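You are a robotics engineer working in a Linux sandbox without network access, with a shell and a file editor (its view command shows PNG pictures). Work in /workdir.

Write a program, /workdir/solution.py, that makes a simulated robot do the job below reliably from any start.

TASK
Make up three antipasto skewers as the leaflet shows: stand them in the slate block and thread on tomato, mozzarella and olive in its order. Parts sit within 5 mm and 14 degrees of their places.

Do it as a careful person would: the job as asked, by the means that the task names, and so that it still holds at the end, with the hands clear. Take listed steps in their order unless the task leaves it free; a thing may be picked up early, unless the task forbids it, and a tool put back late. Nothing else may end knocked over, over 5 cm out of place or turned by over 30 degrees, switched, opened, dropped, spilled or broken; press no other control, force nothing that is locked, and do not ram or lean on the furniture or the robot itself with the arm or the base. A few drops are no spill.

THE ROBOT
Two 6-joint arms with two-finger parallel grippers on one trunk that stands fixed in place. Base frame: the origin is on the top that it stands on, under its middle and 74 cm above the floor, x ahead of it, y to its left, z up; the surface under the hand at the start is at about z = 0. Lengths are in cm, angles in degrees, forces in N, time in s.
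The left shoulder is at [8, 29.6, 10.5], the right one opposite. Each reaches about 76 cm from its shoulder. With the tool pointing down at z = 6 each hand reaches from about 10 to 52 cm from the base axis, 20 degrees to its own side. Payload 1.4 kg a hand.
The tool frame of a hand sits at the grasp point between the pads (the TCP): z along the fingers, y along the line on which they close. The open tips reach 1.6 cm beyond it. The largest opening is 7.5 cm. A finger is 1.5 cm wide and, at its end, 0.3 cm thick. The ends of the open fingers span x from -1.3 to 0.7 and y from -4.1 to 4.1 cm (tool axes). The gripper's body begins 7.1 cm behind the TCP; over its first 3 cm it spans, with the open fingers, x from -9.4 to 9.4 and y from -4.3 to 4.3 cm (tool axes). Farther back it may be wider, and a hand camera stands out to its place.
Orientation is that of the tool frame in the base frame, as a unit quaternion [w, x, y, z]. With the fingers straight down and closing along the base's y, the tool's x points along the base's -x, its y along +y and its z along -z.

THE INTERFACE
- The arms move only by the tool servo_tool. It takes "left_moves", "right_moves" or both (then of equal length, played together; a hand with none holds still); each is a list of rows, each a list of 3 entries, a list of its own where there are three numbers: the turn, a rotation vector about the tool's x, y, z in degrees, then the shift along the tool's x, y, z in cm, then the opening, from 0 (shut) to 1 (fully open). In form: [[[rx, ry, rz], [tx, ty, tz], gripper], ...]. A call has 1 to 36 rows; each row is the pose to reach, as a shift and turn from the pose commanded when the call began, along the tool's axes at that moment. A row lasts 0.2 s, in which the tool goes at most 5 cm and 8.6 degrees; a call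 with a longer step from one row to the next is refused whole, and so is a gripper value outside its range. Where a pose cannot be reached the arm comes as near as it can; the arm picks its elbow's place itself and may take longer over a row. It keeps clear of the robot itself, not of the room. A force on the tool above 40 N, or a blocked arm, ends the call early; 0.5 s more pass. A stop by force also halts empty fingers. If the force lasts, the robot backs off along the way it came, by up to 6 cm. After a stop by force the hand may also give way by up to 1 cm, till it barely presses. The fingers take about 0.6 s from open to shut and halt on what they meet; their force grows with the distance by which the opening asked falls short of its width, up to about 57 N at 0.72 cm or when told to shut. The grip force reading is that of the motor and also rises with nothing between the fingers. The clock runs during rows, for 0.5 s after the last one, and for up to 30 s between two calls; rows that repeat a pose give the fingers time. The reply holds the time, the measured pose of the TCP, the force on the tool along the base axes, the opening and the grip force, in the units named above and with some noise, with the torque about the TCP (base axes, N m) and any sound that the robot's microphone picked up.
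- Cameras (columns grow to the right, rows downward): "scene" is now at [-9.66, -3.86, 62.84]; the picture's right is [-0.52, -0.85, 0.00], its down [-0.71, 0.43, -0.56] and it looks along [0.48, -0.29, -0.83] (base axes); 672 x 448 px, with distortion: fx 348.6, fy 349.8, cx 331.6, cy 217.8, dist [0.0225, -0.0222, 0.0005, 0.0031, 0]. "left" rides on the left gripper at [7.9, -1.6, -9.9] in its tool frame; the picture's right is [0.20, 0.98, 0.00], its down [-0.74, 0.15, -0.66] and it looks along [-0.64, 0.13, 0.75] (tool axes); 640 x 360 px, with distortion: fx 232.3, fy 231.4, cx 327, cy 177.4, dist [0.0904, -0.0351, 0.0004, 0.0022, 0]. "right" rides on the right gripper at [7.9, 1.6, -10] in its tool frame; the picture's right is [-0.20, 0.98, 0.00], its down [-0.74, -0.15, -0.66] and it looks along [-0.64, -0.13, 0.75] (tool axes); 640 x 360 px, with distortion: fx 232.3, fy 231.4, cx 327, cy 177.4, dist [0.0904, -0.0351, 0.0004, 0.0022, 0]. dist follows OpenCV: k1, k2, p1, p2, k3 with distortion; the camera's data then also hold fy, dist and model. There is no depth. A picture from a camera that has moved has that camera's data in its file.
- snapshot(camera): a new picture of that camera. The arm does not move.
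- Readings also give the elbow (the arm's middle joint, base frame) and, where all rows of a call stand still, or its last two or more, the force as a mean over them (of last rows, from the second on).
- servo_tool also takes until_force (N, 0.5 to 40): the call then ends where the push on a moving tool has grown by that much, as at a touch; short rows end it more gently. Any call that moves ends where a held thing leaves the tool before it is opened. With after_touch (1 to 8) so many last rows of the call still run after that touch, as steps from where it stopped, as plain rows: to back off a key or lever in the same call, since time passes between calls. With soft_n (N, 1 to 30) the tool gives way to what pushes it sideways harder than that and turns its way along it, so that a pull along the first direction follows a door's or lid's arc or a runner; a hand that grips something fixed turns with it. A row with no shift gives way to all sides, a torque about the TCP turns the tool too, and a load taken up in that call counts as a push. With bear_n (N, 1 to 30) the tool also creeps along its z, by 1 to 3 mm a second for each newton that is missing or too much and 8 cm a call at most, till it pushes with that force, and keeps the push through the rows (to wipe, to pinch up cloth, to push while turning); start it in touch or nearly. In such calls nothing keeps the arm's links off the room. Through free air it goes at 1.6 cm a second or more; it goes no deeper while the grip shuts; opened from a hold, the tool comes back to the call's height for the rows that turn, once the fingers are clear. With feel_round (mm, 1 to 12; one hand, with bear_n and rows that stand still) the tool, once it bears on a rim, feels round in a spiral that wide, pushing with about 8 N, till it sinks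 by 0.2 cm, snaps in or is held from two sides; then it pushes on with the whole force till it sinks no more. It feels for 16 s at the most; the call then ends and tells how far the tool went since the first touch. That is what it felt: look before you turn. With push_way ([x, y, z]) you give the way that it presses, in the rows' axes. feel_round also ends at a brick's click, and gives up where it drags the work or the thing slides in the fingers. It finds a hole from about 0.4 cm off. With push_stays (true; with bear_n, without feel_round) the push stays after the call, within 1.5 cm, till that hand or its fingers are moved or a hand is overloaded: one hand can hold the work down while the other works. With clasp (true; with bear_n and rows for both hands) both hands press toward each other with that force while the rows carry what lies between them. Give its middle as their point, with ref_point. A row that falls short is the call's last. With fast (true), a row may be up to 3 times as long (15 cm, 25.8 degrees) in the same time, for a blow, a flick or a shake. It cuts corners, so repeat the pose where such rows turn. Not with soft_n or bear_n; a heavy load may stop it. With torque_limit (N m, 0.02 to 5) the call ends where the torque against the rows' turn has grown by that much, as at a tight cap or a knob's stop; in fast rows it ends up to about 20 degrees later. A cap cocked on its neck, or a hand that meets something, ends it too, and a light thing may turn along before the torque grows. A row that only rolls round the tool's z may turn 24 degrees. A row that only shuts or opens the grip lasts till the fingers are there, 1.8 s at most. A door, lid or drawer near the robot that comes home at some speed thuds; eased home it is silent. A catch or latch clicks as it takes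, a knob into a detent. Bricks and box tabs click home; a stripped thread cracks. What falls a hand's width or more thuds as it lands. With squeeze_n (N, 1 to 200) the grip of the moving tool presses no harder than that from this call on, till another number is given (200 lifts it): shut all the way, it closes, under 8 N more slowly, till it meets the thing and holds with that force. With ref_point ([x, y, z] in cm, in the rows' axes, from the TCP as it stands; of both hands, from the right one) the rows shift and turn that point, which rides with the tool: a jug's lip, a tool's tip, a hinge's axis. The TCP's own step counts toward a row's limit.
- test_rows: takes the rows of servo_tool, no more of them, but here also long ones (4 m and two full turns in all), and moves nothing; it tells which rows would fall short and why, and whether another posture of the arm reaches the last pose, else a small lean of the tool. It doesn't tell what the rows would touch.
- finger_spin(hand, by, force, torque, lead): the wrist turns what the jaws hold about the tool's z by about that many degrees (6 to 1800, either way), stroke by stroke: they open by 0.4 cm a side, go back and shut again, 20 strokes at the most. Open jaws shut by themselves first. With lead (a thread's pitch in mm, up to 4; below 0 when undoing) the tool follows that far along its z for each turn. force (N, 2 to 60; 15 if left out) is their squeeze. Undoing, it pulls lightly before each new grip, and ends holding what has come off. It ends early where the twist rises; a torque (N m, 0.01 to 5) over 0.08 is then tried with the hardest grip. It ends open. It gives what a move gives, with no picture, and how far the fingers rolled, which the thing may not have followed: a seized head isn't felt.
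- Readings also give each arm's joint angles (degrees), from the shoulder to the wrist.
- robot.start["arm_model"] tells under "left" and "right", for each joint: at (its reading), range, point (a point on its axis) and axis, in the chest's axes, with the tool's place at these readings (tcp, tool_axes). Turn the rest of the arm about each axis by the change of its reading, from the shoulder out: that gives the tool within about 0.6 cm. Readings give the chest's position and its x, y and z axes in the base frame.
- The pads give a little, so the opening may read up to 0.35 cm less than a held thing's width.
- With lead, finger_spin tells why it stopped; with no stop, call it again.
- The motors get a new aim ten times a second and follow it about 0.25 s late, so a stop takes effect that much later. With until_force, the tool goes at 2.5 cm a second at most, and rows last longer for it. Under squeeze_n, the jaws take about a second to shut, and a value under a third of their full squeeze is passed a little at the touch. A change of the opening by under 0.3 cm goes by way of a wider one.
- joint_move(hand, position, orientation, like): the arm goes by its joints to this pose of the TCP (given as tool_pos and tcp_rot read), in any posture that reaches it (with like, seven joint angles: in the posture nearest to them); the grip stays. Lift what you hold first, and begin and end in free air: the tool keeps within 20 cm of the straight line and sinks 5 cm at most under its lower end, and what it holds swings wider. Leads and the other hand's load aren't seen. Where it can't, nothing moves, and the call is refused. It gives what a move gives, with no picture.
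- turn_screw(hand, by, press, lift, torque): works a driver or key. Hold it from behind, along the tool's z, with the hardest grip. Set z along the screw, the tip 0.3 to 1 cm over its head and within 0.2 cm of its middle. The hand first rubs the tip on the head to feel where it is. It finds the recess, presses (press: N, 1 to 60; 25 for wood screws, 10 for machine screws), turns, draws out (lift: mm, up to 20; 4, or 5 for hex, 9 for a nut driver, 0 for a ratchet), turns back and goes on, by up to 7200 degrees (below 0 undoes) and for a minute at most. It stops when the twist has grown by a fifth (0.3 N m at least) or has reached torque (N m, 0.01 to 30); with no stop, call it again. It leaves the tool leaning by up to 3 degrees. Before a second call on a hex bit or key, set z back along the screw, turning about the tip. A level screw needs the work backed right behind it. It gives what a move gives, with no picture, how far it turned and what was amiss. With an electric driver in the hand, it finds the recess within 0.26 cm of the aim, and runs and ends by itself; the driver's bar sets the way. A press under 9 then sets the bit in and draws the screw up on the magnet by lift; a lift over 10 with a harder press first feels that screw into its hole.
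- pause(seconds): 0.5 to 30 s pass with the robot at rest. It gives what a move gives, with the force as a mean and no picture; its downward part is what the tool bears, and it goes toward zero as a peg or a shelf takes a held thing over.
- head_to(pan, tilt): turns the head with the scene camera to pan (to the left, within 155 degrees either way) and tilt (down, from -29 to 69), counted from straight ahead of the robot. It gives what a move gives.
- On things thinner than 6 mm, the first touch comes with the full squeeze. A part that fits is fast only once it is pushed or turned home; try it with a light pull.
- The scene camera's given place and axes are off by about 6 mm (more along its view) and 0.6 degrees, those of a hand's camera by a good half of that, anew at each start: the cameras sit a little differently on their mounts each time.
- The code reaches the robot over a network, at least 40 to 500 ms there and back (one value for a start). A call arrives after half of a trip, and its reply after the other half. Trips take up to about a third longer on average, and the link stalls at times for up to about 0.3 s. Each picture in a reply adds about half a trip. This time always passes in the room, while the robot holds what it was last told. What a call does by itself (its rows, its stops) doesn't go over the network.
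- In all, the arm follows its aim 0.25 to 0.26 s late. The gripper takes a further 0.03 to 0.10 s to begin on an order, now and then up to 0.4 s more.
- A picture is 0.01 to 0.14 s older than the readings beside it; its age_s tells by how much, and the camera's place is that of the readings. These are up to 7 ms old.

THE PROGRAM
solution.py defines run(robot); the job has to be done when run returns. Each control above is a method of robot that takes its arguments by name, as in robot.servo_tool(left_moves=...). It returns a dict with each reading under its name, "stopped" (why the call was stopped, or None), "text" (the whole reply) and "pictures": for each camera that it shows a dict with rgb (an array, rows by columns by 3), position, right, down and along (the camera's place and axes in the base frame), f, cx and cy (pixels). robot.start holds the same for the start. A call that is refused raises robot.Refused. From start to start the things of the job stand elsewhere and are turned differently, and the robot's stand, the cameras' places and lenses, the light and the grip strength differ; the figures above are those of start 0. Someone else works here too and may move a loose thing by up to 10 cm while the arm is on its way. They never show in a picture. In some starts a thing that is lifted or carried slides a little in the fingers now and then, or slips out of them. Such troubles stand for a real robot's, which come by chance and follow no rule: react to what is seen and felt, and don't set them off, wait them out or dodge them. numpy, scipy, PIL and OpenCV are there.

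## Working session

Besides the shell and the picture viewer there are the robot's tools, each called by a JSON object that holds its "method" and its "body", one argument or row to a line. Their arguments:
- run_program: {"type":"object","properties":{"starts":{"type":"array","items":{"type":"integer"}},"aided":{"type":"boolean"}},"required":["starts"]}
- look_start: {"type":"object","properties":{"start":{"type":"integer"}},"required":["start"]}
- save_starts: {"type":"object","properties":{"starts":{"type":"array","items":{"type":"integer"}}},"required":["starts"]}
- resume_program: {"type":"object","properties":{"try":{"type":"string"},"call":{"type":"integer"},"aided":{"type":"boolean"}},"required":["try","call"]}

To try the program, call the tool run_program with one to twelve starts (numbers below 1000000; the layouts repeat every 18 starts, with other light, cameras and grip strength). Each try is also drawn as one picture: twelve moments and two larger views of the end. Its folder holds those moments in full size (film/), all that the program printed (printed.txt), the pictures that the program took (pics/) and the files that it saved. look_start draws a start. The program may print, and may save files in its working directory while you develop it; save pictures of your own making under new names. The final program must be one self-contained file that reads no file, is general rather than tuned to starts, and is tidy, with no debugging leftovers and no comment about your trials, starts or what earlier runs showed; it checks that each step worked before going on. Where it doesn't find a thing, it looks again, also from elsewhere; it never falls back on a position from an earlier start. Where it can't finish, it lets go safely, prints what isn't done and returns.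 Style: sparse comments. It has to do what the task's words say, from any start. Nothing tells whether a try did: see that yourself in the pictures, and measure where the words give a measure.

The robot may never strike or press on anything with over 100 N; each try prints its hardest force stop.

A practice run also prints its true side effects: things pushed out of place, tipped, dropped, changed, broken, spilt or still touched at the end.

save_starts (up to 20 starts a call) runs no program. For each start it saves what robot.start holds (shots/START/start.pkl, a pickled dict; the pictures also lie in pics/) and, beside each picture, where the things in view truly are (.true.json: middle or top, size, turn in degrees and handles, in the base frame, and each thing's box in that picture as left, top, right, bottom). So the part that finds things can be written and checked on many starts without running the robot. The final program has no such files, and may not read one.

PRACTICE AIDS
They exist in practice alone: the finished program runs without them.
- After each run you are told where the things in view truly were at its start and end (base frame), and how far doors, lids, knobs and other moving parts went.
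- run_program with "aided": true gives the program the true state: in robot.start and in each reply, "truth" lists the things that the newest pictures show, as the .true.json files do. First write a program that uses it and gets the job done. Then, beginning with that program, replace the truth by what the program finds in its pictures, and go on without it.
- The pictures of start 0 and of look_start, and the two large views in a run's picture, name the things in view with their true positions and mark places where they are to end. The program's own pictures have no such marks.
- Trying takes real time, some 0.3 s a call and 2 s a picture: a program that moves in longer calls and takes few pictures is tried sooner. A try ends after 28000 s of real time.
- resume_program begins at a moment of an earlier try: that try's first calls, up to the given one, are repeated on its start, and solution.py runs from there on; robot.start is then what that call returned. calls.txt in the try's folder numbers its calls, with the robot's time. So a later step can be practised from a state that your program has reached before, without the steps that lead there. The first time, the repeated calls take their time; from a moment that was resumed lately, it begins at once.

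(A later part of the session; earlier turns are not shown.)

```bash
cd /workdir && cat dev/p4_arm.py dev/p5_world.py
```

```text
# ---------------------------------------------------------------- the arms

UPPER_ARM, FOREARM, WRIST, ELBOW_KINK = 26.4, 25.22, 7.4, 13.76
TCP_OFFSET = np.array([4.4, 0.0, 16.64])
# Finger sections in the tool frame: z, x of the back edge, x of the front edge, thickness.
FINGER = ((1.6, -0.7, 0.7, 0.3), (0.9, -1.3, 0.7, 0.4), (0.0, -2.0, 0.7, 0.55), (-1.1, -2.8, 0.8, 0.8),
          (-2.5, -3.9, 0.8, 1.3), (-4.0, -5.3, 0.9, 1.9), (-5.3, -7.0, 0.9, 2.3), (-6.3, -9.4, 1.0, 2.4))
FULL_OPENING = 7.5
# Joint friction is repeatable if each joint always arrives from the same side, over this much.
RUN_UP = np.array([1.1, 1.7, 1.7, -1.7, -1.8, 1.7])
# What is calibrated: joint offsets, sag, the camera's shift and turn on its mount, backlash.
CAL_SPREAD = np.array([0.7, 1, 1.5, 1.5, 3, 4] + [0.5] * 3 + [0.25] * 3 + [0.35] * 3 + [0.12] * 6)


def forward(q, base):
    """TCP position, tool rotation and the points shoulder, elbow, wrist and hand pivot."""
    q = np.asarray(q, float)
    Z = about(2, q[..., 0])
    shoulder = base + 2 * Z[..., 0]
    elbow = shoulder + UPPER_ARM * (Z @ about(1, q[..., 1]))[..., 2]
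    wrist = elbow + FOREARM * (Z @ about(1, q[..., 1] + q[..., 2] - ELBOW_KINK))[..., 2]
    A = Z @ about(1, q[..., 1:4].sum(-1) - 180)
    pivot = wrist - WRIST * A[..., 2]
    R = A @ about(0, q[..., 4]) @ DOWN @ about(2, q[..., 5])
    return pivot + R @ TCP_OFFSET, R, (shoulder, elbow, wrist, pivot)


def inverse(p, R, base):
    """Joint angles for a tool pose; out of reach, the elbow comes out straight."""
    pivot = p - R @ TCP_OFFSET - base
    q1 = heading(pivot)
    L = np.swapaxes(about(2, q1), -1, -2) @ R
    lean = np.arctan2(L[..., 0, 2], -L[..., 2, 2])
    q5 = np.degrees(np.arcsin(np.clip(L[..., 1, 2], -1, 1)))
    r = norm(pivot[..., :2]) - 2 - WRIST * np.sin(lean)
    h = pivot[..., 2] + WRIST * np.cos(lean)
    bend = np.arccos(np.clip((r * r + h * h - UPPER_ARM ** 2 - FOREARM ** 2) / (2 * UPPER_ARM * FOREARM), -1, 1))
    q2 = np.degrees(np.arctan2(r, h) - np.arctan2(FOREARM * np.sin(bend), UPPER_ARM + FOREARM * np.cos(bend)))
    q3 = np.degrees(bend) + ELBOW_KINK
    M = np.swapaxes(about(1, -np.degrees(lean)) @ about(0, q5) @ DOWN, -1, -2) @ L
    return np.stack([q1, q2, q3, 180 - np.degrees(lean) - q2 - q3, q5, heading(M[..., 0])], -1)


def joint_error(q, cal):
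    """True joint angles less the read ones: offsets, backlash, and sag under gravity."""
    error = np.broadcast_to(cal[:6] + cal[15:21], np.shape(q)).copy()
    hand = np.sin(np.radians(q[..., 1:4].sum(-1)))
    error[..., 1] += cal[6] * (np.sin(np.radians(q[..., 1])) + 0.5 * hand)
    error[..., 2] += cal[7] * hand
    error[..., 3] += cal[8] * hand
    return error


class Arm:
    def __init__(self, robot, side):
        self.robot, self.side = robot, side
        start = robot.start
        model = start["arm_model"][side]
        self.base = np.round(start["chest position"], 1) + [*model["point"][0][:2], model["point"][1][2]]
        low, high = model["range"][0]
        first = sorted(np.array([low, high]) * model["axis"][0][2])
        self.low = np.array([first[0] + 5, -80, 21, -82, -80, -113])
        self.high = np.array([first[1] - 5, 110, 168, 85, 80, 113])
        self.read(start)
        self.aim = Pose(*forward(self.q, self.base)[:2])
        self.opening = self.width
        self.mount = self.aim.inv() @ View(start["pictures"][side]).pose
        self.cal = np.zeros(len(CAL_SPREAD))
        self.lag = 0.2 * RUN_UP
        self.load = np.zeros((0, 4))
        self.synced = True

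    def read(self, reply):
        w, x, y, z = reply[self.side + "_tcp_rot"]
        R = Rotation.from_quat([x, y, z, w]).as_matrix()
        self.q = inverse(np.array(reply[self.side + "_tool_pos"], float), R, self.base)
        self.width = reply[self.side + "_gripper_width"]
        self.force = np.array(reply[self.side + "_wrist_force"], float)

    def tool(self, q=None, cal=None):
        q, cal = self.q if q is None else q, self.cal if cal is None else cal
        return Pose(*forward(q + joint_error(q, cal), self.base)[:2])

    def eye(self, cal=None):
        return self.mount.nudged((self.cal if cal is None else cal)[9:15])

    def solve(self, p, R):
        true = inverse(np.asarray(p, float), R, self.base)
        return true - joint_error(true - self.cal[:6], self.cal)

    def reach(self, p, R):
        """Like solve, but the tool leans outward as far as the wrist or the reach makes it."""
        for _ in range(40):
            q = self.solve(p, R)
            if q[3] < self.high[3] + 1.5 and q[2] > self.low[2] - 3:
                break
            R = turn(about(2, q[0]) @ [0, -1.5, 0]) @ R
        return np.clip(q, self.low - 3, self.high + 1.5)

    def allows(self, q):
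        return np.all((q >= self.low) & (q <= self.high), -1)

    def hand_balls(self, width, laden):
        """Rows of x, y, z, radius and the room wanted around each ball, in the tool frame."""
        balls = []
        for z, back, front, thick in FINGER:
            r = thick / 2
            for x in np.linspace(back + r, front - r, 2 + int((front - back) / 2.2)):
                z_in = min(z, 1.6 - r) if z > -6 else z - 0.9
                balls += [(x, s * (width / 2 + r), z_in, r, 0.3 + 0.12 * (1.6 - z)) for s in (-1, 1)]
        balls += [(x, y, -7.9, 1.2, 1.0) for x in np.linspace(-8.2, -0.2, 5) for y in (-3.1, -1, 1, 3.1)]
        balls += [(-4.4, 0, z, 3.3, 1.5) for z in (-11, -14)]
        lens = self.mount.p - 0.8 * self.mount.R[:, 2]
        balls += [(*lens, 1.8, 1.2)] + [(x, lens[1] * x / 8, -11.6, 0.8, 1.2) for x in (0, 2, 4, 6)]
        return np.array(balls + [(*b, 0.8) for b in self.load if laden])

    def body(self, q, width, laden=True):
        """Balls that cover the arm at the joint angles q: centres, radii, wanted room; the last
        nine are the arm's links."""
        q = np.atleast_2d(q)
        p, R, (shoulder, elbow, wrist, pivot) = forward(q + joint_error(q, self.cal), self.base)
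        hand = self.hand_balls(width, laden)
        links = [pivot, wrist] + [wrist + t * (elbow - wrist) + UP for t in (0.25, 0.5, 0.75)]
        links += [elbow + t * (shoulder - elbow) for t in (0, 0.25, 0.5, 0.75)]
        centres = np.concatenate([np.einsum("nij,mj->nmi", R, hand[:, :3]) + p[:, None], np.stack(links, 1)], 1)
        return (centres, np.r_[hand[:, 3], 5, 4.5, 4.5, 4.5, 5, 6, 5, 4.2, 4.2],
                np.r_[hand[:, 4], [2.0] * 9], (shoulder, elbow))

    def rods(self):
        centres, radii, _, _ = self.body(self.q, self.width)
        foot = self.base * [1, 1, 0]
        return [(c, c, r + 0.6) for c, r in zip(centres[0], radii)] + [(foot + 2 * UP, self.base + 2 * UP, 5.0)]

    def plate(self):
        return box_corners([-4.5, -11, 0], [4.5, 11, 0]) + self.base * [1, 1, 0]

    def hide_hand(self, view, tool):
        for s in (-1, 1):
            for sections in (FINGER[:4], FINGER[3:7]):
                view.hide(tool([[x, s * (self.width / 2 + t), z] for z, back, front, thick in sections
                                for x in (back, front + 0.1) for t in (-0.02, thick)]), 3)
            view.hide(tool(box_corners([-8, s * self.width / 2, -7], [1, s * (self.width / 2 + 2.4), -5.2])), 6)
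        view.hide(tool(box_corners([-9, -5, -9], [1.2, 5, -6.3])), 5)

    def rows(self, path, opening):
        p, R, _ = forward(np.array(path), self.base)
        grip = float(np.clip(opening / FULL_OPENING, 0, 1))
        return [[turn_of(self.aim.R.T @ r).tolist(), self.aim.local(x).tolist(), grip] for x, r in zip(p, R)]

    def commanded(self):
        return inverse(self.aim.p, self.aim.R, self.base)

    def play(self, path, opening=None, **options):
        """Runs one row for each set of joint angles; gives the reason if it was stopped."""
        self.opening = self.opening if opening is None else opening
        for k in range(0, len(path), 22):
            part = path[k:k + 22]
            reply = self.robot.servo_tool(**{self.side + "_moves": self.rows(part, self.opening)}, **options)
            self.read(reply)
            self.aim = Pose(*forward(part[-1], self.base)[:2])
            off = Pose(*forward(self.q, self.base)[:2])
            astray = norm(off.p - self.aim.p) > 1.8 or norm(turn_of(off.R.T @ self.aim.R)) > 5
            if reply["stopped"] or astray or "bear_n" in options:
                self.aim, self.synced = off, False
                return reply["stopped"] or ("fell short" if astray else None)
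        return None

    def steps(self, points, pace=4.0, start=None):
        """The joint path through these points, cut into rows of at most pace cm."""
        path = [self.commanded() if start is None else start]
        for q in points:
            fine = np.linspace(path[-1], q, 9)
            p, R, _ = forward(fine, self.base)
            spin = np.degrees(Rotation.from_matrix(np.swapaxes(R[:-1], 1, 2) @ R[1:]).magnitude())
            n = int(np.ceil(8 * max(norm(np.diff(p, axis=0)).max() / pace, spin.max() / 7.5, 1e-3)))
            path += list(np.linspace(path[-1], q, n + 1)[1:])
        return path[1:]

    def glide(self, points, pace=4.0, **options):
        return self.play(self.steps(points, pace), **options)

    def straight(self, by, pace=1.5, **options):
        tool, n = self.tool(self.commanded()), int(np.ceil(norm(by) / pace))
        points = [self.reach(tool.p + t * by, tool.R) for t in np.linspace(0, 1, n + 1)[1:]]
        return self.glide(points, pace + 0.2, **options)

    def grip(self, opening, **options):
        return self.play([self.commanded()] * 2, opening, **options)

    def sync(self):
        """Makes the robot's commanded pose known again after a stop, by a tiny absolute move."""
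        if not self.synced:
            x, y, z, w = Rotation.from_matrix(self.aim.R).as_quat()
            try:
                self.read(self.robot.joint_move(hand=self.side, position=self.aim.p.tolist(),
                                                orientation=[w, x, y, z]))
                self.synced = True
            except self.robot.Refused:
                pass

    def settle(self, pose, point=np.zeros(3), within=0.06, tries=4):
        """Brings the tool to a pose exactly, judged by a point that rides with it."""
        self.sync()
        goal = self.solve(pose.p, pose.R)
        for _ in range(tries):
            q = goal + self.lag
            first = self.steps([q - RUN_UP], 2.5)
            stopped = self.play(first + [q - t * RUN_UP for t in (1, 0.75, 0.5, 0.25, 0)])
            if stopped:
                return stopped
            self.lag = np.clip(self.lag + 0.7 * (goal - self.q), -1.5, 1.5)
            miss = self.tool()(point) - pose(point)
            if norm(miss[:2]) < within and abs(miss[2]) < 0.2:
                break
        return None

    def look(self):
        view = View(self.robot.snapshot(camera=self.side)["pictures"][self.side])
        read = view.pose @ self.mount.inv()
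        self.q = inverse(read.p, read.R, self.base)
        view.pose = self.tool() @ self.eye()
        self.hide_hand(view, self.tool())
        return view


# ---------------------------------------------------------------- what is in the way

WORK_RADIUS = 52.0
HEAD_POST = np.array([0.0, 0, 4]), np.array([-13.0, 0, 60])


class Setback(Exception):
    """A step that did not work."""


def box_distance(points, size):
    d = np.abs(points - [0, 0, size[2] / 2]) - np.array(size) / 2
    return norm(np.maximum(d, 0)) + np.minimum(d.max(-1), 0)


def rod_distance(points, a, b):
    run, d = b - a, points - a
    t = np.clip(np.sum(d * run, -1) / (np.sum(run * run, -1) + 1e-9), 0, 1)
    return norm(d - t[..., None] * run)


def leaflet_distance(points):
    a, _, _, d = LEAFLET_FACE
    front = (points - a) @ unit(np.cross([1.0, 0, 0], d - a))
    back = (points - d) @ unit(np.cross(d - LEAFLET_FOOT[3], [1.0, 0, 0]))
    profile = np.maximum(np.maximum(front, back), points[..., 2] - d[2]) - 0.3
    side = np.abs(points[..., 0]) - abs(d[0])
    return np.hypot(np.maximum(profile, 0), np.maximum(side, 0)) + np.minimum(np.maximum(profile, side), 0)


class Piece:
    """A piece of food by its centre and bore, or a skewer by its handle's end and its pin."""

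    def __init__(self, kind, point, axis=UP, doubt=0.0, on=None):
        self.kind, self.point, self.axis = kind, np.array(point, float), unit(axis)
        self.doubt, self.on = doubt, on
        self.view, self.looks, self.failures = None, 0, 0

    def along(self, distance):
        return self.point + np.multiply.outer(distance, self.axis)

    def seen_from(self, pose):
        return Piece(self.kind, pose.local(self.point), self.axis @ pose.R)

    def edges(self, eye):
        if self.kind == "skewer":
            return handle_edges(self.point, self.axis, eye, SLATE[2] - SLATE_FLOOR if self.on else 0.0)
        return food_edges(self.kind, self.point, self.axis, eye)

    def pixels(self, view, scale):
        """The outline in a view, scaled about its middle."""
        rim = view.project(self.edges(view.pose.p)[0])
        return rim.mean(0) + scale * (rim - rim.mean(0))

    def fitted(self, view, shift, swivel=0.01, slide=0.01, pivot=None, reaches=(7, 5, 3, 2, 2)):
        """The piece as a view shows it, and the fit. It may have shifted by so much, swivelled
        about the pivot and slid along its axis; edges may seem a little off all round."""
        pivot = self.point if pivot is None else pivot
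        view = view.seeking(self.kind, self.pixels(view, 0.6))

        def moved(x):
            M = turn(x[3:6])
            return Piece(self.kind, pivot + M @ (self.along(x[6]) - pivot) + x[:3], M @ self.axis, on=self.on)

        def outline(x):
            uv, normal = view.outline(*moved(x).edges(view.pose.p))
            normal *= np.sign(np.sum(normal * (uv - uv.mean(0)), 1))[:, None]
            return uv + x[7] * normal, normal

        spread = np.r_[np.broadcast_to(shift, 3), [swivel] * 3, slide, 0.01 if self.kind == "skewer" else 0.35]
        fit = Fit(view, outline, np.zeros(8), spread, reaches)
        return moved(fit.x), fit

    def rods(self):
        if self.kind != "skewer":
            return [(self.point, self.point, max(SHAPES[self.kind][0], SHAPES[self.kind][2]))]
        return [(self.along(HANDLE_RADIUS), self.along(HANDLE_LENGTH), HANDLE_RADIUS),
                (self.point, self.along(SKEWER_LENGTH), 0.5)]


class Table:
    def __init__(self):
        self.plans, self.pieces, self.rods = {}, [], []

    def pose(self, name):
        return Pose.flat(*self.plans[name])

    def place(self, name, plan):
        """Gives a block a new plan; what stands in it goes along."""
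        move = Pose.flat(*plan) @ self.pose(name).inv()
        for piece in self.pieces:
            if piece.on == name:
                piece.point, piece.axis = move(piece.point), move.R @ piece.axis
        self.plans[name] = plan

    def loose(self, kind):
        return [p for p in self.pieces if p.kind == kind and p.on != "slate"]

    def hull(self, name):
        if name == "leaflet":
            return self.pose(name)(np.r_[LEAFLET_FACE, LEAFLET_FOOT])
        x, y, z = BLOCKS[name]
        return self.pose(name)(box_corners([-x / 2, -y / 2, 0], [x / 2, y / 2, z]))

    def food_at(self, view, kind, uv):
        """The piece that best explains a blob: standing or lying, on the table or on a block."""
        found = []
        for axis in (UP, *about(2, np.arange(0, 180, 45.0))[:, :, 0]):
            for level in (0.0, BOARD[2], HOLDER[2], SLATE[2]):
                point = view.on_level(uv, level + half_height(kind, axis))
                if any(self.level(p) == level for p in ring(point, 1.5, 8)[0]):
                    piece, fit = Piece(kind, point, axis).fitted(view, [1, 1, 0.2], reaches=(5, 3, 2, 2))
                    doubt = fit.surprise ** 2 + 2 * (self.level(piece.point) != level) + 2 * (axis[2] == 0)
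                    found.append((fit.count - doubt, piece, fit))
            _, piece, fit = max(found, key=lambda f: f[0])
            if kind != "olive" or fit.share > 0.9:
                break
        inside, outside = piece.pixels(view, 0.6), piece.pixels(view, 1.5)
        if (fit.count >= 14 and fit.share > 0.5 and view.share(inside, kind) > 0.5
                and view.share(outside, kind) < 0.35 and view.share(outside, "table", "wood", "slate") > 0.5):
            return piece.point

    def take_stock(self, view, reach):
        """Brings the list of loose food within this reach of the camera up to date with a view."""
        source = view
        view = view.without([rod for p in self.pieces if p.on for rod in p.rods()],
                            [self.hull(name) for name in ("leaflet", "holder") if name in self.plans])
        for kind in SHAPES:
            known = self.loose(kind)
            found = [self.food_at(view, kind, uv) for uv in food_blobs(view, kind, reach)]
            found = [p for p in found if p is not None and norm(p - self.pose("slate").p) < WORK_RADIUS]
            errors = [0.012 * d @ d / max(d[2], 1) if norm(d) > 23 else 0.25 for d in (view.pose.p - p for p in found)]
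            pairs = sorted(itertools.product(range(len(known)), range(len(found))),
                           key=lambda k: norm((known[k[0]].point - found[k[1]])[:2]))
            old, new = set(range(len(known))), set(range(len(found)))
            for i, j in pairs:
                piece, point, error = known[i], found[j], errors[j]
                if i in old and j in new and norm((piece.point - point)[:2]) < 1.5 + 1.5 * max(error, piece.doubt):
                    old.remove(i), new.remove(j)
                    piece.view = source
                    if error < 1.3 * piece.doubt or norm(piece.point - point) > 0.5 + 2 * error:
                        piece.point, piece.doubt = point, error
            self.pieces += [Piece(kind, found[j], UP, errors[j]) for j in new]
            for piece in (known[i] for i in old):
                spot = piece.pixels(view, 0.7)
                if (norm(piece.point - view.pose.p) < reach and view.shows(spot).all()
                        and view.share(spot, "table", "wood", "slate") > 0.75):
                    self.pieces.remove(piece)

    def level(self, point):
        """Height of the surface at a place."""
        for name, size in BLOCKS.items():
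            if name in self.plans and np.all(np.abs(self.pose(name).local(point)[:2]) < np.array(size[:2]) / 2):
                return size[2]
        return 0.0

    def distance(self, points, skip=()):
        near = points[..., 2].copy()
        for name, size in BLOCKS.items():
            if name in self.plans:
                near = np.minimum(near, box_distance(self.pose(name).local(points), size))
        if "leaflet" in self.plans:
            near = np.minimum(near, leaflet_distance(self.pose("leaflet").local(points)))
        for a, b, r in self.rods + [rod for p in self.pieces if p not in skip for rod in p.rods()]:
            near = np.minimum(near, rod_distance(points, a, b) - r)
        return near


class Mover:
    """Plans and runs an arm's moves among the things on the table."""

    def __init__(self, arm, other, table):
        self.arm, self.other, self.table = arm, other, table
        self.random = np.random.default_rng(0)

    def room(self, q, width=None, skip=()):
        """For each set of joint angles, the least clearance as a share of the wanted one: of the
        hand as it is, or of the empty hand with this opening."""
        arm = self.arm
        centres, radii, wanted, (shoulder, elbow) = arm.body(q, width or max(arm.opening, arm.width), laden=not width)
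        near = np.minimum(self.table.distance(centres, skip), rod_distance(centres, *HEAD_POST) - 2.5)
        near = np.minimum(near, box_distance(centres, (11, 11, 7)))
        balls, sizes, _, _ = self.other.body(self.other.q, self.other.width)
        hand = balls[0, :-9]
        for ball, size in [*zip(balls[0, -9:], sizes[-9:]), *zip(hand[::5], sizes[:-9:5] + 2.5)]:
            near = np.minimum(near, norm(centres - ball) - size)
        own = np.minimum(rod_distance(centres, arm.base * [1, 1, 0], arm.base) - 4.5,
                         rod_distance(centres, shoulder[:, None], elbow[:, None]) - 3.5)
        own = np.minimum(own, box_distance(centres - arm.base * [1, 1, 0], (7.5, 20.5, 1.6)))
        near[:, :-8] = np.minimum(near, own)[:, :-8]
        return np.where(arm.allows(np.atleast_2d(q)), 0, -9) + ((near - radii) / wanted).min(1)

    def raised(self, q, by):
        tool = self.arm.tool(q)
        return np.clip(self.arm.reach(tool.p + by * UP, tool.R), self.arm.low, self.arm.high)

    def detours(self, start, goal):
        yield []
        step = self.arm.tool(goal).p[2] - self.arm.tool(start).p[2]
        for h in (2, 5, 9, 14, 20):
            first, last = self.raised(start, h + max(step, 0)), self.raised(goal, h + max(-step, 0))
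            yield from ([first], [last], [first, last])
        for k in range(260):
            points = [self.raised(q, self.random.uniform(0, 16)) for q in (start, goal)]
            points.insert(1, self.raised((start + goal) / 2, self.random.uniform(5, 25)))
            spread = np.outer([0.3, 1, 0.3], [10, 15, 15, 15, 15, 15]) * (0.5 + k / 130)
            yield list(np.clip(points + self.random.normal(0, spread), self.arm.low + 1, self.arm.high - 1))

    def route(self, goal, skip=()):
        """Points of a way to the goal that nowhere comes closer to things than its ends have to."""
        arm = self.arm
        start = np.clip(arm.commanded(), arm.low, arm.high)
        best, found = -0.5, None
        for k, points in enumerate(self.detours(start, goal)):
            path = np.array([start] + arm.steps(points + [goal], 1.3, start))
            room = self.room(np.clip(path, arm.low, arm.high), skip=skip)
            gone = np.r_[0, np.cumsum(norm(np.diff(forward(path, arm.base)[0], axis=0)))]
            wanted = np.minimum(np.minimum(room[0] + gone / 10, room[-1] + (gone[-1] - gone) / 10), 2)
            margin = ((room - wanted) / np.maximum(wanted, 0.6)).min()
            if margin > best:
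                best, found = margin, points + [goal]
            if best > -0.15 - k / 1000:
                break
        return found

    def travel(self, goal, skip=()):
        arm = self.arm
        points = self.route(goal, skip)
        if points is None:
            raise Setback("no free way for the arm")
        arm.sync()
        path = []
        for q in points:
            path += arm.steps([q], 3.0, path[-1] if path else None) + [q]
        stopped = arm.play(path)
        if stopped:
            raise Setback("the arm was stopped on its way: " + stopped)
```

```bash
cd /workdir && cat dev/p6_eye.py dev/xbase.py dev/build.py
```

```text
# ---------------------------------------------------------------- measuring with the hand camera

class Eye:
    """Keeps the arm's calibration and the places of slate and holder up to date, picture by picture."""

    MARKERS = ("slate", "holder")

    def __init__(self, arm, table):
        self.arm, self.table = arm, table
        self.n = len(CAL_SPREAD)
        self.cov = np.diag(np.r_[CAL_SPREAD, np.zeros(6)] ** 2)
        self.cov[self.n:, self.n:] = np.kron([[1, 0.8], [0.8, 1]], 0.8 ** 2 * np.eye(3))
        self.locked = set()

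    def span(self, name):
        k = self.n + 3 * self.MARKERS.index(name)
        return slice(k, k + 3)

    def forgetting(self, span, spread):
        cov = self.cov.copy()
        cov[span, :] = cov[:, span] = 0
        cov[span, span] = np.diag(np.square(spread))
        return cov

    def camera(self, x):
        return self.arm.tool(cal=x[:self.n]) @ self.arm.eye(x[:self.n])

    def state(self):
        return np.concatenate([self.arm.cal] + [self.table.plans[name] for name in self.MARKERS])

    def fit(self, view, name, cov, start=None):
        mean = self.state()
        points, tangents = edges_of(name, (mean if start is None else start)[self.span(name)], view)

        def outline(x):
            pose = Pose.flat(*x[self.span(name)])
            return view.at(self.camera(x)).outline(pose(points), tangents @ pose.R.T)

        return Fit(view, outline, mean, cov, (5, 3, 2, 2) if start is None else (8, 6, 4, 3, 2, 2), start)

    def rough(self, view, name, plan, cov):
        """The state that brings a marker to where the view shows it."""
        corners = box_corners(*np.outer([-0.5, 0.5], BLOCKS[name]) + [0, 0, BLOCKS[name][2] / 2])[1::2]
        uv, x, root = view.project(Pose.flat(*plan)(corners)), self.state(), np.linalg.cholesky(cov)

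        def misses(e):
            y = x + root @ e
            return np.r_[e, (view.at(self.camera(y)).project(Pose.flat(*y[self.span(name)])(corners)) - uv).ravel() / 4]

        return x + root @ least_squares(misses, np.zeros(len(x)), max_nfev=6).x

    def search(self, view, name):
        """Fits of a marker from where its colour shows: as it stood, and then as if it had been moved."""
        old = self.table.plans[name]
        plan, score = find_block([view], BLOCKS[name], COLOURS[name], norm(GRID - old[:2]) < 14 + BLOCKS[name][0] / 2)
        yaw = old[2] + wrap(plan[2] - old[2], 180)
        for cov in (self.cov, self.forgetting(self.span(name), [5, 5, 15])) if score > 0.25 else ():
            for slide in ((0, 0), (-1.5, 0), (1.5, 0), (0, -1), (0, 1), (-3, 0), (3, 0), (-5, 0), (5, 0)):
                fit = self.fit(view, name, cov, self.rough(view, name, np.r_[Pose.flat(*plan)([*slide, 0])[:2], yaw], cov))
                if fit.surprise < 5 and fit.count > (30 if cov is self.cov else 60):
                    yield fit

    def sight(self, view, name):
        """Corrects the state by a marker. Tells whether it matched, or None if too little of it shows."""
        view.pose = self.camera(self.state())
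        fit = self.fit(view, name, self.cov)
        if fit.seen > 30 and fit.share < 0.88:
            for other in self.search(view, name):
                fit = max(fit, other, key=lambda f: f.count * f.share)
                if fit.share > 0.88:
                    break
            note("      searched", name, fit.seen, fit.count, fit.x[self.span(name)] - self.table.plans[name])
        note("    sight", name, fit.seen, fit.count, round(fit.surprise, 1)) if fit.seen else None
        if fit.count >= (10 if name in self.locked else 60) and fit.share > 0.78 and fit.surprise < 7:
            self.arm.cal, self.cov = fit.x[:self.n], (fit.cov + fit.cov.T) / 2
            self.locked.add(name)
            for each in self.MARKERS:
                self.table.place(each, fit.x[self.span(each)])
            return True
        return False if fit.seen >= 20 and fit.share < 0.5 else None

    def look(self, held=None):
        arm = self.arm
        arm.cal[15:] = 0
        self.cov = self.forgetting(slice(15, 21), CAL_SPREAD[15:])
        self.cov[:6, :6] += np.eye(6) * 0.02 ** 2
        view = arm.look()
        things = self.table.pieces + ([held.seen_from(arm.tool().inv())] if held else [])
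        clear = view.without([rod for thing in things for rod in thing.rods()])
        view.sighted = {name: self.sight(clear, name) for name in self.MARKERS}
        view.pose = self.camera(self.state())
        return view


import pickle, traceback, time
np.set_printoptions(precision=2, suppress=True, linewidth=200, legacy="1.25")
OUT = open("out.txt", "w"); KEEP = []; TRUTHS = []
def note(*a):
    print(SPY.n, *a, file=OUT, flush=True)
def keep(tag, view, **k):
    KEEP.append(dict(tag=tag, n=SPY.n, shot=SPY.shots, pose=(view.pose.p, view.pose.R), truth=SPY.truth, hidden=np.packbits(view.hidden > 0), **{a: copy.deepcopy(b) for a, b in k.items()}))
class Spy:
    shots = 0
    def __init__(s, r):
        s.r, s.start, s.Refused, s.n, s.truth, s.last = r, r.start, r.Refused, 0, r.start.get("truth"), None
    def __getattr__(s, name):
        def call(**k):
            s.n += 1; s.shots += name == 'snapshot'
            res = getattr(s.r, name)(**k)
            s.truth = res.get("truth") or s.truth
            if name != "snapshot": s.last = res
            else: TRUTHS.append((s.n, s.truth))
            if res.get("stopped") and "as was asked" not in res["stopped"]: note("   CALL", name, "stopped:", res["stopped"])
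            if "sound" in res.get("text", "") or "heard" in res.get("text", ""): note("   SOUND", [l for l in res["text"].split("\n") if "sound" in l or "heard" in l])
            return res
        return call
def true_things(name=None):
    t = SPY.truth or []; t = t["things"] if isinstance(t, dict) else t
    return [x for x in t if name is None or name in x["name"]]
def true_near(name, p):
    L = [t for t in true_things(name) if "tub" not in t["name"] and "jar" not in t["name"]]
    if not L: return None
    t = min(L, key=lambda t: norm(np.array(t["centre"]) - p))
    return np.array(t["centre"]), t["tilt"]
def true_offset(kind, seen, target, view):
    if kind == "skewer" or not true_things("skewer") or not true_near(kind, seen.point): return ""
    f, tilt = true_near(kind, seen.point); s, _ = true_near("skewer", np.r_[target[:2], 7.7])
    F = about(2, heading(seen.point - view.pose.p)); d = f - s - 6.7 * UP; mine = seen.point - np.r_[target[:2], 14.4]
    return "TRUE off", (d @ F), "err", (mine - d) @ F, tilt
def audit(table):
    if not SPY.truth: return
    out = []
    for name in table.plans:
        t = true_things(name)
        if t: out.append((name, table.plans[name][:2] - t[0]["centre"][:2], round(wrap(table.plans[name][2] - t[0]["yaw"], 90), 1)))
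    bad = [(p.kind, p.point, p.point - true_near(p.kind, p.point)[0]) for p in table.pieces if not p.on and p.kind != "skewer" and true_near(p.kind, p.point) and norm(p.point - true_near(p.kind, p.point)[0]) > 1.2]
    note("      audit", *["%s %s %s" % o for o in out], [len(table.loose(k)) for k in SHAPES])
def run(robot):
    global SPY
    SPY = Spy(robot)
    t0 = time.process_time()
    try:
        Job(SPY).run()
    except Exception:
        note(traceback.format_exc())
    note("cpu", time.process_time() - t0, "pictures", SPY.shots)
    pickle.dump(KEEP, open("keep.pkl", "wb")); pickle.dump(TRUTHS, open("truths.pkl", "wb"))
import sys,glob
parts=sorted(glob.glob('/workdir/dev/p[0-9]_*.py'))+['/workdir/dev/'+a for a in sys.argv[1:]]
open('/workdir/solution.py','w').write(''.join(open(f).read() for f in parts))
```

```bash
cd /workdir && cat dev/p7_job.py
```

```text
# ---------------------------------------------------------------- the job

FOLDED = np.array([-32.0, 92.0, 80.0])
YAWS = np.arange(-100, 101, 10.0)
PITCHES = np.arange(-45, 56, 5.0)
# Where a thing is to sit in the tool frame, and how far up a skewer is held.
PAD = np.array([-0.1, 0.0, 0.85])
SKEWER_HOLD = 8.6
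HOPELESS = -5.0


def opening_for(kind):
    return 3.0 if kind == "skewer" else 2 * SHAPES[kind][0] + 1.7


def lean_of(axis):
    """The pitch at which the tool holds this axis of its own frame upright."""
    return wrap(np.degrees(np.arctan2(-axis[..., 0], -axis[..., 2])), 180)


def grid(*values):
    return (g.ravel() for g in np.meshgrid(*values))


class Job:
    def __init__(self, robot):
        self.robot = robot
        self.arms = [Arm(robot, side) for side in ("left", "right")]
        self.table = Table()
        self.arm = self.mover = self.eye = self.held = None
        self.stacks = [[] for _ in SLATE_HOLES]
        self.head_error = np.zeros(3)
        self.cleared = []

    # ---- looking

    def head_view(self, pan):
        self.robot.head_to(pan=float(pan), tilt=54)
        view = View(self.robot.snapshot(camera="scene")["pictures"]["scene"])
        view.pose = view.pose.shifted(self.head_error)
        post = [(np.zeros(3), 3 * UP, 6.5), (np.zeros(3), np.array([-9.0, 0, 40]), 3.0)]
        return view.without([rod for arm in self.arms for rod in arm.rods()] + post,
                            [arm.plate() for arm in self.arms])

    def find(self, name, views):
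        table = self.table
        views = [v.without(hulls=[table.hull("leaflet")] if "leaflet" in table.plans else []) for v in views]
        if name == "leaflet":
            plan, score = find_leaflet(views)
        else:
            near = norm(GRID - table.plans["slate"][:2]) < 42 if name != "slate" else norm(GRID) < 70
            plan, score = find_block(views, BLOCKS[name], COLOURS[name], near)
        fit = max((refine_plan(view, name, plan, 1.5) for view in views), key=lambda f: f.count * f.share)
        note("find", name, plan, round(score, 2), fit.x, round(fit.share, 2), fit.count)
        if score > 0.45 and fit.share > 0.45:
            table.plans[name] = fit.x

    def swing_aside(self, by):
        """Turns the folded working arm, so that the head sees what it hid."""
        arm = self.arm
        toward = heading(self.table.pose("slate").p - arm.base)
        self.mover.travel(np.r_[toward + by * -np.sign(arm.base[1]), FOLDED, 0, 0])
        return self.head_view(heading(self.table.pose("slate").p + [10, 0, 0]))

    def survey(self):
        table = self.table
        for arm in self.arms:
            q = arm.commanded()
            arm.glide([np.r_[q[0], q[1] - 20, q[2:]], np.r_[q[0], FOLDED, q[4:]]], 3.5)
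        views = [self.head_view(pan) for pan in (0, 50, -50)]
        for name in ("leaflet", "slate"):
            self.find(name, views)
        if "slate" not in table.plans:
            raise Setback("the slate block was not found")
        self.arm, other = sorted(self.arms, key=lambda arm: norm(table.pose("slate").p - arm.base))
        self.mover = Mover(self.arm, other, table)
        for by in (50, -50):
            views.append(self.swing_aside(by))
        for name in ("leaflet", "holder", "board"):
            table.plans.pop(name, None)
            self.find(name, views)
        if "holder" not in table.plans:
            raise Setback("the skewers were not found")
        table.pieces = [Piece("skewer", table.pose("holder")([x, 0, HOLDER_FLOOR]), on="holder") for x in HOLDER_HOLES]
        for view in views:
            table.take_stock(view, 125)
        self.eye = Eye(self.arm, table)

    def look(self, stock=False):
        view = self.eye.look(self.held)
        if stock:
            table = self.table
            clear = view.without([rod for p in table.pieces for rod in p.rods()])
            for name in set(table.plans) - set(Eye.MARKERS):
                fit = refine_plan(clear, name, table.plans[name], 0.5)
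                if fit.count > 25 and fit.share > 0.7:
                    table.plans[name] = fit.x
            table.take_stock(view.without(self.in_hand().rods()) if self.held else view, 45)
            audit(table)
        return view

    def view_from(self, point, distance, yaw, pitch, stock=True):
        """Brings the hand camera before a point, as nearly with this attitude as there is room."""
        arm = self.arm
        yaws, pitches = grid(YAWS, np.arange(10, 56, 5.0))
        R = attitude(heading(point - arm.base) + yaws, pitches)
        q = arm.solve(point - R @ arm.mount(distance * unit([0, -0.33, 1])), R)
        room = self.mover.room(q)
        k = np.argmax(np.minimum(room, 2) - np.hypot(yaws - yaw, pitches - pitch) / 100)
        if room[k] < 1:
            raise Setback("no room to look")
        self.mover.travel(q[k])
        return self.look(stock)

    def calibrate(self):
        table = self.table
        slate, holder = table.pose("slate").p, table.pose("holder").p
        views = [(slate, 34, 0, 15), (slate, 29, -55, 15), (slate, 29, 55, 15), ((slate + holder) / 2, 31, 0, 30)]
        good = 0
        for view in views + [(slate, 38, yaw, 25) for yaw in (30, -30, 70, -70)]:
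            good += good < 4 and self.view_from(*view, stock=False).sighted["slate"] is True
        if good < 2:
            raise Setback("the hand camera could not make out the slate")
        self.head_error = table.pose("slate").p - slate
        for name in set(table.plans) - set(Eye.MARKERS):
            table.plans[name] += self.head_error
        for piece in table.pieces:
            piece.point += self.head_error * (piece.on is None)
        audit(table)

    def examine(self, piece):
        """Looks at a piece from above, and from other sides till its bore shows."""
        for yaw, pitch in ((0, 12), (75, 25), (-75, 25), (40, 35), (-40, 35)):
            view = self.view_from(piece.point, 21, yaw, pitch)
            if piece not in self.table.pieces:
                raise Setback(f"the {piece.kind} is no longer where it was")
            axis, dark = find_bore(view, piece.kind, piece.point)
            note("examine", piece.kind, piece.view is view, piece.point, axis, round(dark, 2), true_near(piece.kind, piece.point))
            keep("examine", view, kind=piece.kind, point=piece.point, axis=axis)
            if piece.view is view and dark > 0.25:
                piece.axis = UP if axis[2] > 0.7 else unit(axis * [1, 1, 0])
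                return
        raise Setback(f"the bore of the {piece.kind} could not be seen")

    def is_there(self, view, piece, within):
        """Whether the view shows a piece at its place."""
        new, fit = piece.fitted(view, 0.15, reaches=(5, 3, 2, 2))
        coloured = piece.kind == "skewer" or view.share(piece.pixels(view, 0.5), piece.kind) > 0.5
        note("there", piece.kind, fit.count, round(fit.share, 2), coloured, new.point - piece.point, true_near(piece.kind, piece.point))
        keep("there", view, kind=piece.kind, point=new.point, axis=new.axis, on=piece.on)
        return coloured and fit.count >= 8 and fit.share > 0.5 and norm(new.point - piece.point) < within

    # ---- planning grasps

    def rooms(self, points, R, width, skip, back=(0,), up=()):
        """The least room of tool poses, also when drawn back along the fingers or lifted."""
        spots = [points - b * R[..., 2] + 0.3 * UP for b in back] + [points + u * UP for u in up]
        return np.min([self.mover.room(self.arm.solve(p, R), width, skip) for p in spots], 0)

    def grasp_point(self, piece):
        return piece.along(SKEWER_HOLD if piece.kind == "skewer" else 0.0)

    def grasp_room(self, piece, R):
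        lift = (2.5, 5.5) if piece.kind == "skewer" else (2.5,)
        return self.rooms(self.grasp_point(piece) - R @ PAD, R, opening_for(piece.kind), [piece], (0, 1.5, 3.5, 7), lift)

    def grasps(self, piece):
        """Tool attitudes for a piece, with their room, lean and worth."""
        out = heading(piece.point - self.arm.base)
        upright = abs(piece.axis[2]) > 0.7
        yaws, pitches = grid(YAWS if upright else wrap(heading(piece.axis) - out + np.array([0.0, 180])), PITCHES)
        R = attitude(out + yaws, pitches)
        room = self.grasp_room(piece, R)
        return R, room, lean_of(np.swapaxes(R, 1, 2) @ piece.axis), np.minimum(room, 1.2) - np.abs(yaws) / 250

    def holds(self, point, lean, kind, skip, up):
        """The best attitude with this lean for the pads at a point, and its worth."""
        R = attitude(heading(point - self.arm.base) + YAWS, np.full(len(YAWS), lean))
        room = self.rooms(point - R @ PAD, R, opening_for(kind), skip, (0, 3, 6), up)
        worth = np.minimum(room, 1.5) - np.abs(YAWS) / 150 - 9 * (room < 0.6)
        return R[worth.argmax()], worth.max()

    def seat(self, hole, kind):
        """Where the next piece comes to rest on a skewer, or the skewer in its hole."""
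        stack = self.stacks[hole]
        if kind == "skewer":
            return Piece(kind, self.table.pose("slate")([SLATE_HOLES[hole], 0, SLATE_FLOOR]), on="slate")
        below = sum(2 * SHAPES[p.kind][2] for p in stack[1:])
        return Piece(kind, stack[0].along(HANDLE_LENGTH + below + SHAPES[kind][2]), on="slate")

    def release_height(self, hole, kind):
        """As low as a piece can be taken before the pin comes near the palm."""
        return max(self.seat(hole, kind).point[2] + 0.3, SLATE_FLOOR + SKEWER_LENGTH - 6.0)

    def delivery(self, hole, kind, lean):
        """The attitude in which a thing held with this lean is best brought to its place."""
        if kind == "skewer":
            return self.holds(self.seat(hole, kind).along(SKEWER_HOLD), lean, kind, [], (2.5, 5))
        tip, low = self.stacks[hole][0].along(SKEWER_LENGTH), self.release_height(hole, kind)
        return self.holds(np.r_[tip[:2], low], lean, kind, self.stacks[hole], tip[2] - low + np.array([-2, 2, 4.5]))

    def best_grasp(self, piece, hole):
        """The best attitude to take a piece straight to its place, and its worth."""
        R, room, lean, worth = self.grasps(piece)
        worth -= np.abs(lean - 18) / 50
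        worth[(room < 0.5) | (lean < 4) | (lean > 41)] = -9
        for step in set(np.round(lean[worth > HOPELESS] / 5)):
            worth[np.round(lean / 5) == step] += min(self.delivery(hole, piece.kind, 5 * step)[1], 1.0)
        k = worth.argmax()
        note("  grasp", piece.kind, piece.point, "room", room[k].round(2), "lean", lean[k].round(), "yaw", wrap(heading(R[k][:, 1]) - 90 - heading(piece.point - self.arm.base)).round(), worth[k].round(2))
        return R[k], worth[k]

    def any_grasp(self, piece):
        """The best attitude to move a piece, if possible one in which it can be stood up."""
        R, room, lean, worth = self.grasps(piece)
        worth += np.where((lean > -56) & (lean < 61), 2 - np.abs(lean - 10) / 60, 0) - 9 * (room < 0.3)
        note("  any grasp", room[worth.argmax()], lean[worth.argmax()], worth.max())
        if worth.max() < HOPELESS:
            raise Setback(f"there is no room to grasp the {piece.kind}")
        return R[worth.argmax()]

    def parking(self):
        """A free spot and a tool pose to set the held food down, standing if the hand can turn it so."""
        arm, table, held = self.arm, self.table, self.held
        spots = list(self.cleared)
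        if "board" in table.plans:
            spots += list(table.pose("board")([[x, y, BOARD[2]] for x in (-6, 0, 6) for y in (-6, 0, 6)]))
        yaws, pitches = grid(YAWS[::2], PITCHES)
        tilt = np.degrees(np.arccos(np.abs(attitude(yaws, pitches) @ held.axis)[:, 2]))
        yaws, pitches, tilt = (v[(tilt < 17) | (tilt > 84)] for v in (yaws, pitches, tilt))
        best = HOPELESS, None, None
        for spot in spots:
            R = attitude(heading(spot - arm.base) + yaws, pitches)
            places = spot + np.outer(half_height(held.kind, R @ held.axis), UP) - R @ held.point
            room = self.rooms(places, R, opening_for(held.kind), [], (0, 3, 7), (3,))
            free = min(norm(p.point - spot) for p in table.pieces)
            worth = (np.minimum(room, 1.2) - 9 * (room < 0.4) - 9 * (free < 4.5) + min(free, 8) / 10
                     + np.where(tilt < 17, 3 - tilt / 12, 0) - np.abs(yaws) / 250 - abs(norm(spot - arm.base) - 33) / 40)
            if len(worth) and worth.max() > best[0]:
                best = worth.max(), spot, Pose(places[worth.argmax()], R[worth.argmax()])
        if best[1] is None:
            raise Setback(f"there is no room to put the {held.kind} down")
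        note("parking", best[0], best[1], best[2].R @ held.axis)
        return best[2]

    # ---- handling

    def hold(self, piece):
        self.held = piece
        rods = piece.rods() if piece else []
        self.arm.load = np.array([[*p, r] for a, b, r in rods
                                  for p in np.linspace(a, b, 1 + int(norm(b - a)))]).reshape(-1, 4)

    def in_hand(self):
        return self.held.seen_from(self.arm.tool().inv())

    def feel(self):
        """Checks by the fingers' opening that the thing is still held."""
        kind = self.held.kind
        if self.arm.width < (0.07 if kind == "skewer" else SHAPES[kind][0]):
            self.hold(None)
            raise Setback(f"the {kind} is not in the hand")

    def regard(self, loose=False):
        """Looks at the held thing and corrects where it sits in the hand."""
        self.feel()
        view = self.look()
        tool, seen, kind = self.arm.tool(), self.in_hand(), self.held.kind
        shift, swivel = (0.2, 1.5) if loose else (0.1, 0.5)
        new, fit = seen.fitted(view, shift, swivel, shift / 2, tool(PAD))
        sight = unit(seen.point - view.pose.p)
        depth = (new.point - seen.point) @ sight
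        new.point -= sight * depth * self.held.looks / (self.held.looks + 1)
        looks = self.held.looks + 1
        if fit.share < 0.7:
            for other, trial in self.slid(view, seen):
                if trial.count * trial.share > 1.3 * fit.count * fit.share:
                    new, fit, looks = other, trial, 0
                    note("SLID", tool.local(new.point), new.axis @ tool.R, fit.share, fit.count)
        bore = ""
        if kind != "skewer":
            axis, dark = find_bore(view, kind, new.point)
            bore = (round(dark, 2), round(lean_of(axis @ tool.R) - lean_of(new.axis @ tool.R), 1), round(np.degrees(axis @ tool.R[:, 1]), 1))
            if dark > 0.25 and angle(axis, new.axis * np.sign(axis @ new.axis)) > 9:
                new.axis = axis
        note("  regard", kind, round(fit.share, 2), fit.count, "moved", tool.R.T @ (new.point - seen.point), "depth", round(depth, 2), "at", tool.local(new.point), self.arm.width, "bore", bore)
        keep("held", view, kind=kind, point=new.point, axis=new.axis, tool=(tool.p, tool.R))
        if fit.share < 0.4:
            raise Setback(f"the {kind} cannot be made out in the hand")
        self.hold(new.seen_from(tool))
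        self.held.looks = looks
        return view

    def slid(self, view, seen):
        """Fits of the held thing from other places between the pads."""
        tool = self.arm.tool()
        if seen.kind == "skewer":
            starts = [Piece(seen.kind, tool(PAD) + M @ (seen.along(s) - tool(PAD)), M @ seen.axis)
                      for s in np.arange(-4, 2.1, 0.8) for M in (turn(a * tool.R[:, 1]) for a in range(-16, 17, 4))]
        else:
            starts = [Piece(seen.kind, tool(PAD + [x, 0, z]), seen.axis) for x, z in zip(*grid(*[np.arange(-1, 1.1, 0.5)] * 2))]
        return [start.fitted(view, 0.2, 1.5, 0.3, tool(PAD)) for start in starts]

    def pick(self, piece, R):
        arm, kind = self.arm, piece.kind
        piece.failures += 1
        arm.opening = opening_for(kind)
        self.mover.travel(arm.solve(self.grasp_point(piece) - R @ PAD - 7 * R[:, 2], R))
        for back in (2.5, 0):
            view = self.look(stock=True)
            if kind != "skewer":
                note("hover", piece.view is view, piece.point, true_near(kind, piece.point))
                keep("hover", view, kind=kind, point=piece.point, axis=piece.axis)
            if back and not (self.is_there(view, piece, 0.6) if kind == "skewer" else piece.view is view):
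                raise Setback(f"the {kind} is no longer where it was")
            if self.grasp_room(piece, R[None])[0] < 0:
                raise Setback(f"something is in the way of the {kind}")
            goal = self.grasp_point(piece) - R @ PAD - back * R[:, 2]
            stopped = arm.straight(goal - arm.tool().p) if back else arm.settle(Pose(goal, R), within=0.12, tries=3)
            if stopped:
                raise Setback(f"the hand was stopped before the {kind}: {stopped}")
        arm.grip(0, squeeze_n=200 if kind == "skewer" else 10)
        self.hold(piece.seen_from(arm.tool()))
        self.feel()
        self.table.pieces.remove(piece)
        if kind != "skewer":
            self.cleared.append(np.r_[piece.point[:2], self.table.level(piece.point)])
        arm.straight((5.5 if kind == "skewer" else 4) * UP, 0.8)
        self.regard(loose=True)

    def align(self, hole, target, within):
        """Settles the held thing, upright, at a point that target() gives anew after each look."""
        arm = self.arm
        R, worth = self.delivery(hole, self.held.kind, lean_of(self.held.axis))
        if worth < HOPELESS:
            raise Setback(f"the {self.held.kind} sits badly in the hand")
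        for k in range(7):
            axis = R @ self.held.axis
            upright = swing(axis, UP * np.sign(axis[2])) @ R
            pose = Pose(target() - upright @ self.held.point, upright)
            if norm(pose(self.held.point) - self.in_hand().point) > 2.5 or angle(upright[:, 2], arm.tool().R[:, 2]) > 6:
                self.mover.travel(arm.reach(pose.p + 2 * UP, pose.R))
            arm.settle(pose, self.held.point, within * 0.7)
            view = self.regard()
            if view.sighted["slate"] is False:
                raise Setback("the slate is no longer where it was")
            miss = self.in_hand().point - target()
            note("align", miss, true_offset(self.held.kind, self.in_hand(), target(), view))
            if norm(miss[:2]) < within + 0.015 * k and abs(miss[2]) < 0.4:
                return view
        raise Setback(f"the {self.held.kind} could not be lined up")

    def let_go(self, piece):
        arm = self.arm
        arm.sync()
        arm.grip(opening_for(piece.kind))
        self.hold(None)
        self.table.pieces.append(piece)
        arm.straight(-7 * arm.tool().R[:, 2])

    def put_down(self):
        arm = self.arm
        pose = self.parking()
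        self.mover.travel(arm.solve(pose.p + 4 * UP, pose.R))
        self.look(stock=True)
        self.regard()
        arm.settle(pose.shifted(0.9 * UP), within=0.3, tries=1)
        arm.straight(-1.1 * UP, 0.3, until_force=5)
        self.feel()
        piece = self.in_hand()
        piece.axis, piece.doubt = UP if abs(piece.axis[2]) > 0.7 else unit(piece.axis * [1, 1, 0]), 1.0
        self.let_go(piece)

    def stand(self, hole):
        arm = self.arm
        for _ in range(8):
            view = self.align(hole, lambda: self.seat(hole, "skewer").along(SLATE[2] - SLATE_FLOOR + 0.55), 0.05)
            stopped = arm.straight(-2.5 * UP, 0.3, until_force=7)
            self.feel()
            view = self.look()
            seen = self.in_hand()
            note("down", stopped, seen.point - self.seat(hole, "skewer").point)
            if seen.point[2] < SLATE[2] - 0.8:
                return self.seat(hole, "skewer")
            self.touched(view, SLATE[2])
        raise Setback("the skewer would not go into its hole")

    def touched(self, view, height):
        """Corrects the held thing's distance from the camera by a touch at a known height, and backs off."""
        seen, looks = self.in_hand(), self.held.looks
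        sight = unit(seen.point - view.pose.p)
        seen.point += sight * np.clip(0.7 * (height - seen.point[2]) / sight[2], -0.35, 0.35)
        note("touched", height, self.in_hand().point[2], seen.point - self.in_hand().point)
        self.hold(seen.seen_from(self.arm.tool()))
        self.held.looks = looks + 10
        self.arm.sync()
        self.arm.straight(1.5 * UP, 0.8)

    def thread(self, hole):
        arm, kind, skewer = self.arm, self.held.kind, self.stacks[hole][0]
        touch = skewer.along(SKEWER_LENGTH)[2] + SHAPES[kind][2]
        for _ in range(8):
            self.align(hole, lambda: np.r_[skewer.point[:2], touch + 0.7], 0.08)
            stopped = arm.straight(-2.8 * UP, 0.3, until_force=6)
            view = self.regard()
            note("onto", stopped, self.in_hand().point[2] - touch, arm.force, true_near(kind, self.in_hand().point))
            if self.in_hand().point[2] < touch - 1.3:
                arm.sync()
                stopped = arm.straight((self.release_height(hole, kind) - self.in_hand().point[2]) * UP, 0.5, until_force=6)
                note("lowered", stopped, self.in_hand().point[2], arm.force)
                return self.seat(hole, kind)
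            self.touched(view, touch)
        raise Setback(f"the {kind} would not go onto the pin")

    def fetch(self, kind, hole):
        """Takes up the handiest piece of a kind, after moving it if it lies badly."""
        for _ in range(4):
            pieces = self.table.loose(kind)
            if not pieces:
                raise Setback(f"no {kind} was found")
            piece = max(pieces, key=lambda p: max(self.best_grasp(p, hole)[1], -1) - 2 * p.failures)
            if kind != "skewer":
                piece.failures += 0.5
                self.examine(piece)
            R, worth = self.best_grasp(piece, hole)
            if worth > HOPELESS:
                return self.pick(piece, R)
            self.pick(piece, self.any_grasp(piece))
            self.put_down()
        raise Setback(f"the {kind} could not be taken well")

    def regroup(self):
        """After a setback: lifts the hand clear and looks the table over again."""
        arm = self.arm
        arm.sync()
        if self.held and arm.width < (0.07 if self.held.kind == "skewer" else SHAPES[self.held.kind][0]):
            self.hold(None)
        if not self.held:
            arm.grip(max(arm.width, 3.5))
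        arm.straight(np.clip(22 - arm.tool().p[2], 1, 12) * UP)
        if not self.held:
            for by in (50, -50):
                self.table.take_stock(self.swing_aside(by), 125)
            audit(self.table)

    def place(self, kind, hole):
        for _ in range(6):
            try:
                if self.held is None:
                    self.fetch(kind, hole)
                seat = self.stand(hole) if kind == "skewer" else self.thread(hole)
                self.let_go(seat)
                self.stacks[hole].append(seat)
                note("PLACED", kind, hole, self.is_there(self.look(), seat, 0.6))
                return
            except Setback as why:
                note("SETBACK", why)
                self.regroup()
        raise Setback(f"the {kind} could not be put in place")

    def run(self):
        self.survey()
        self.calibrate()
        for layer in (("skewer",) * 3, *LAYERS):
            for hole, kind in enumerate(layer):
                self.place(kind, hole)
        self.swing_aside(0)
        note("DONE")
```

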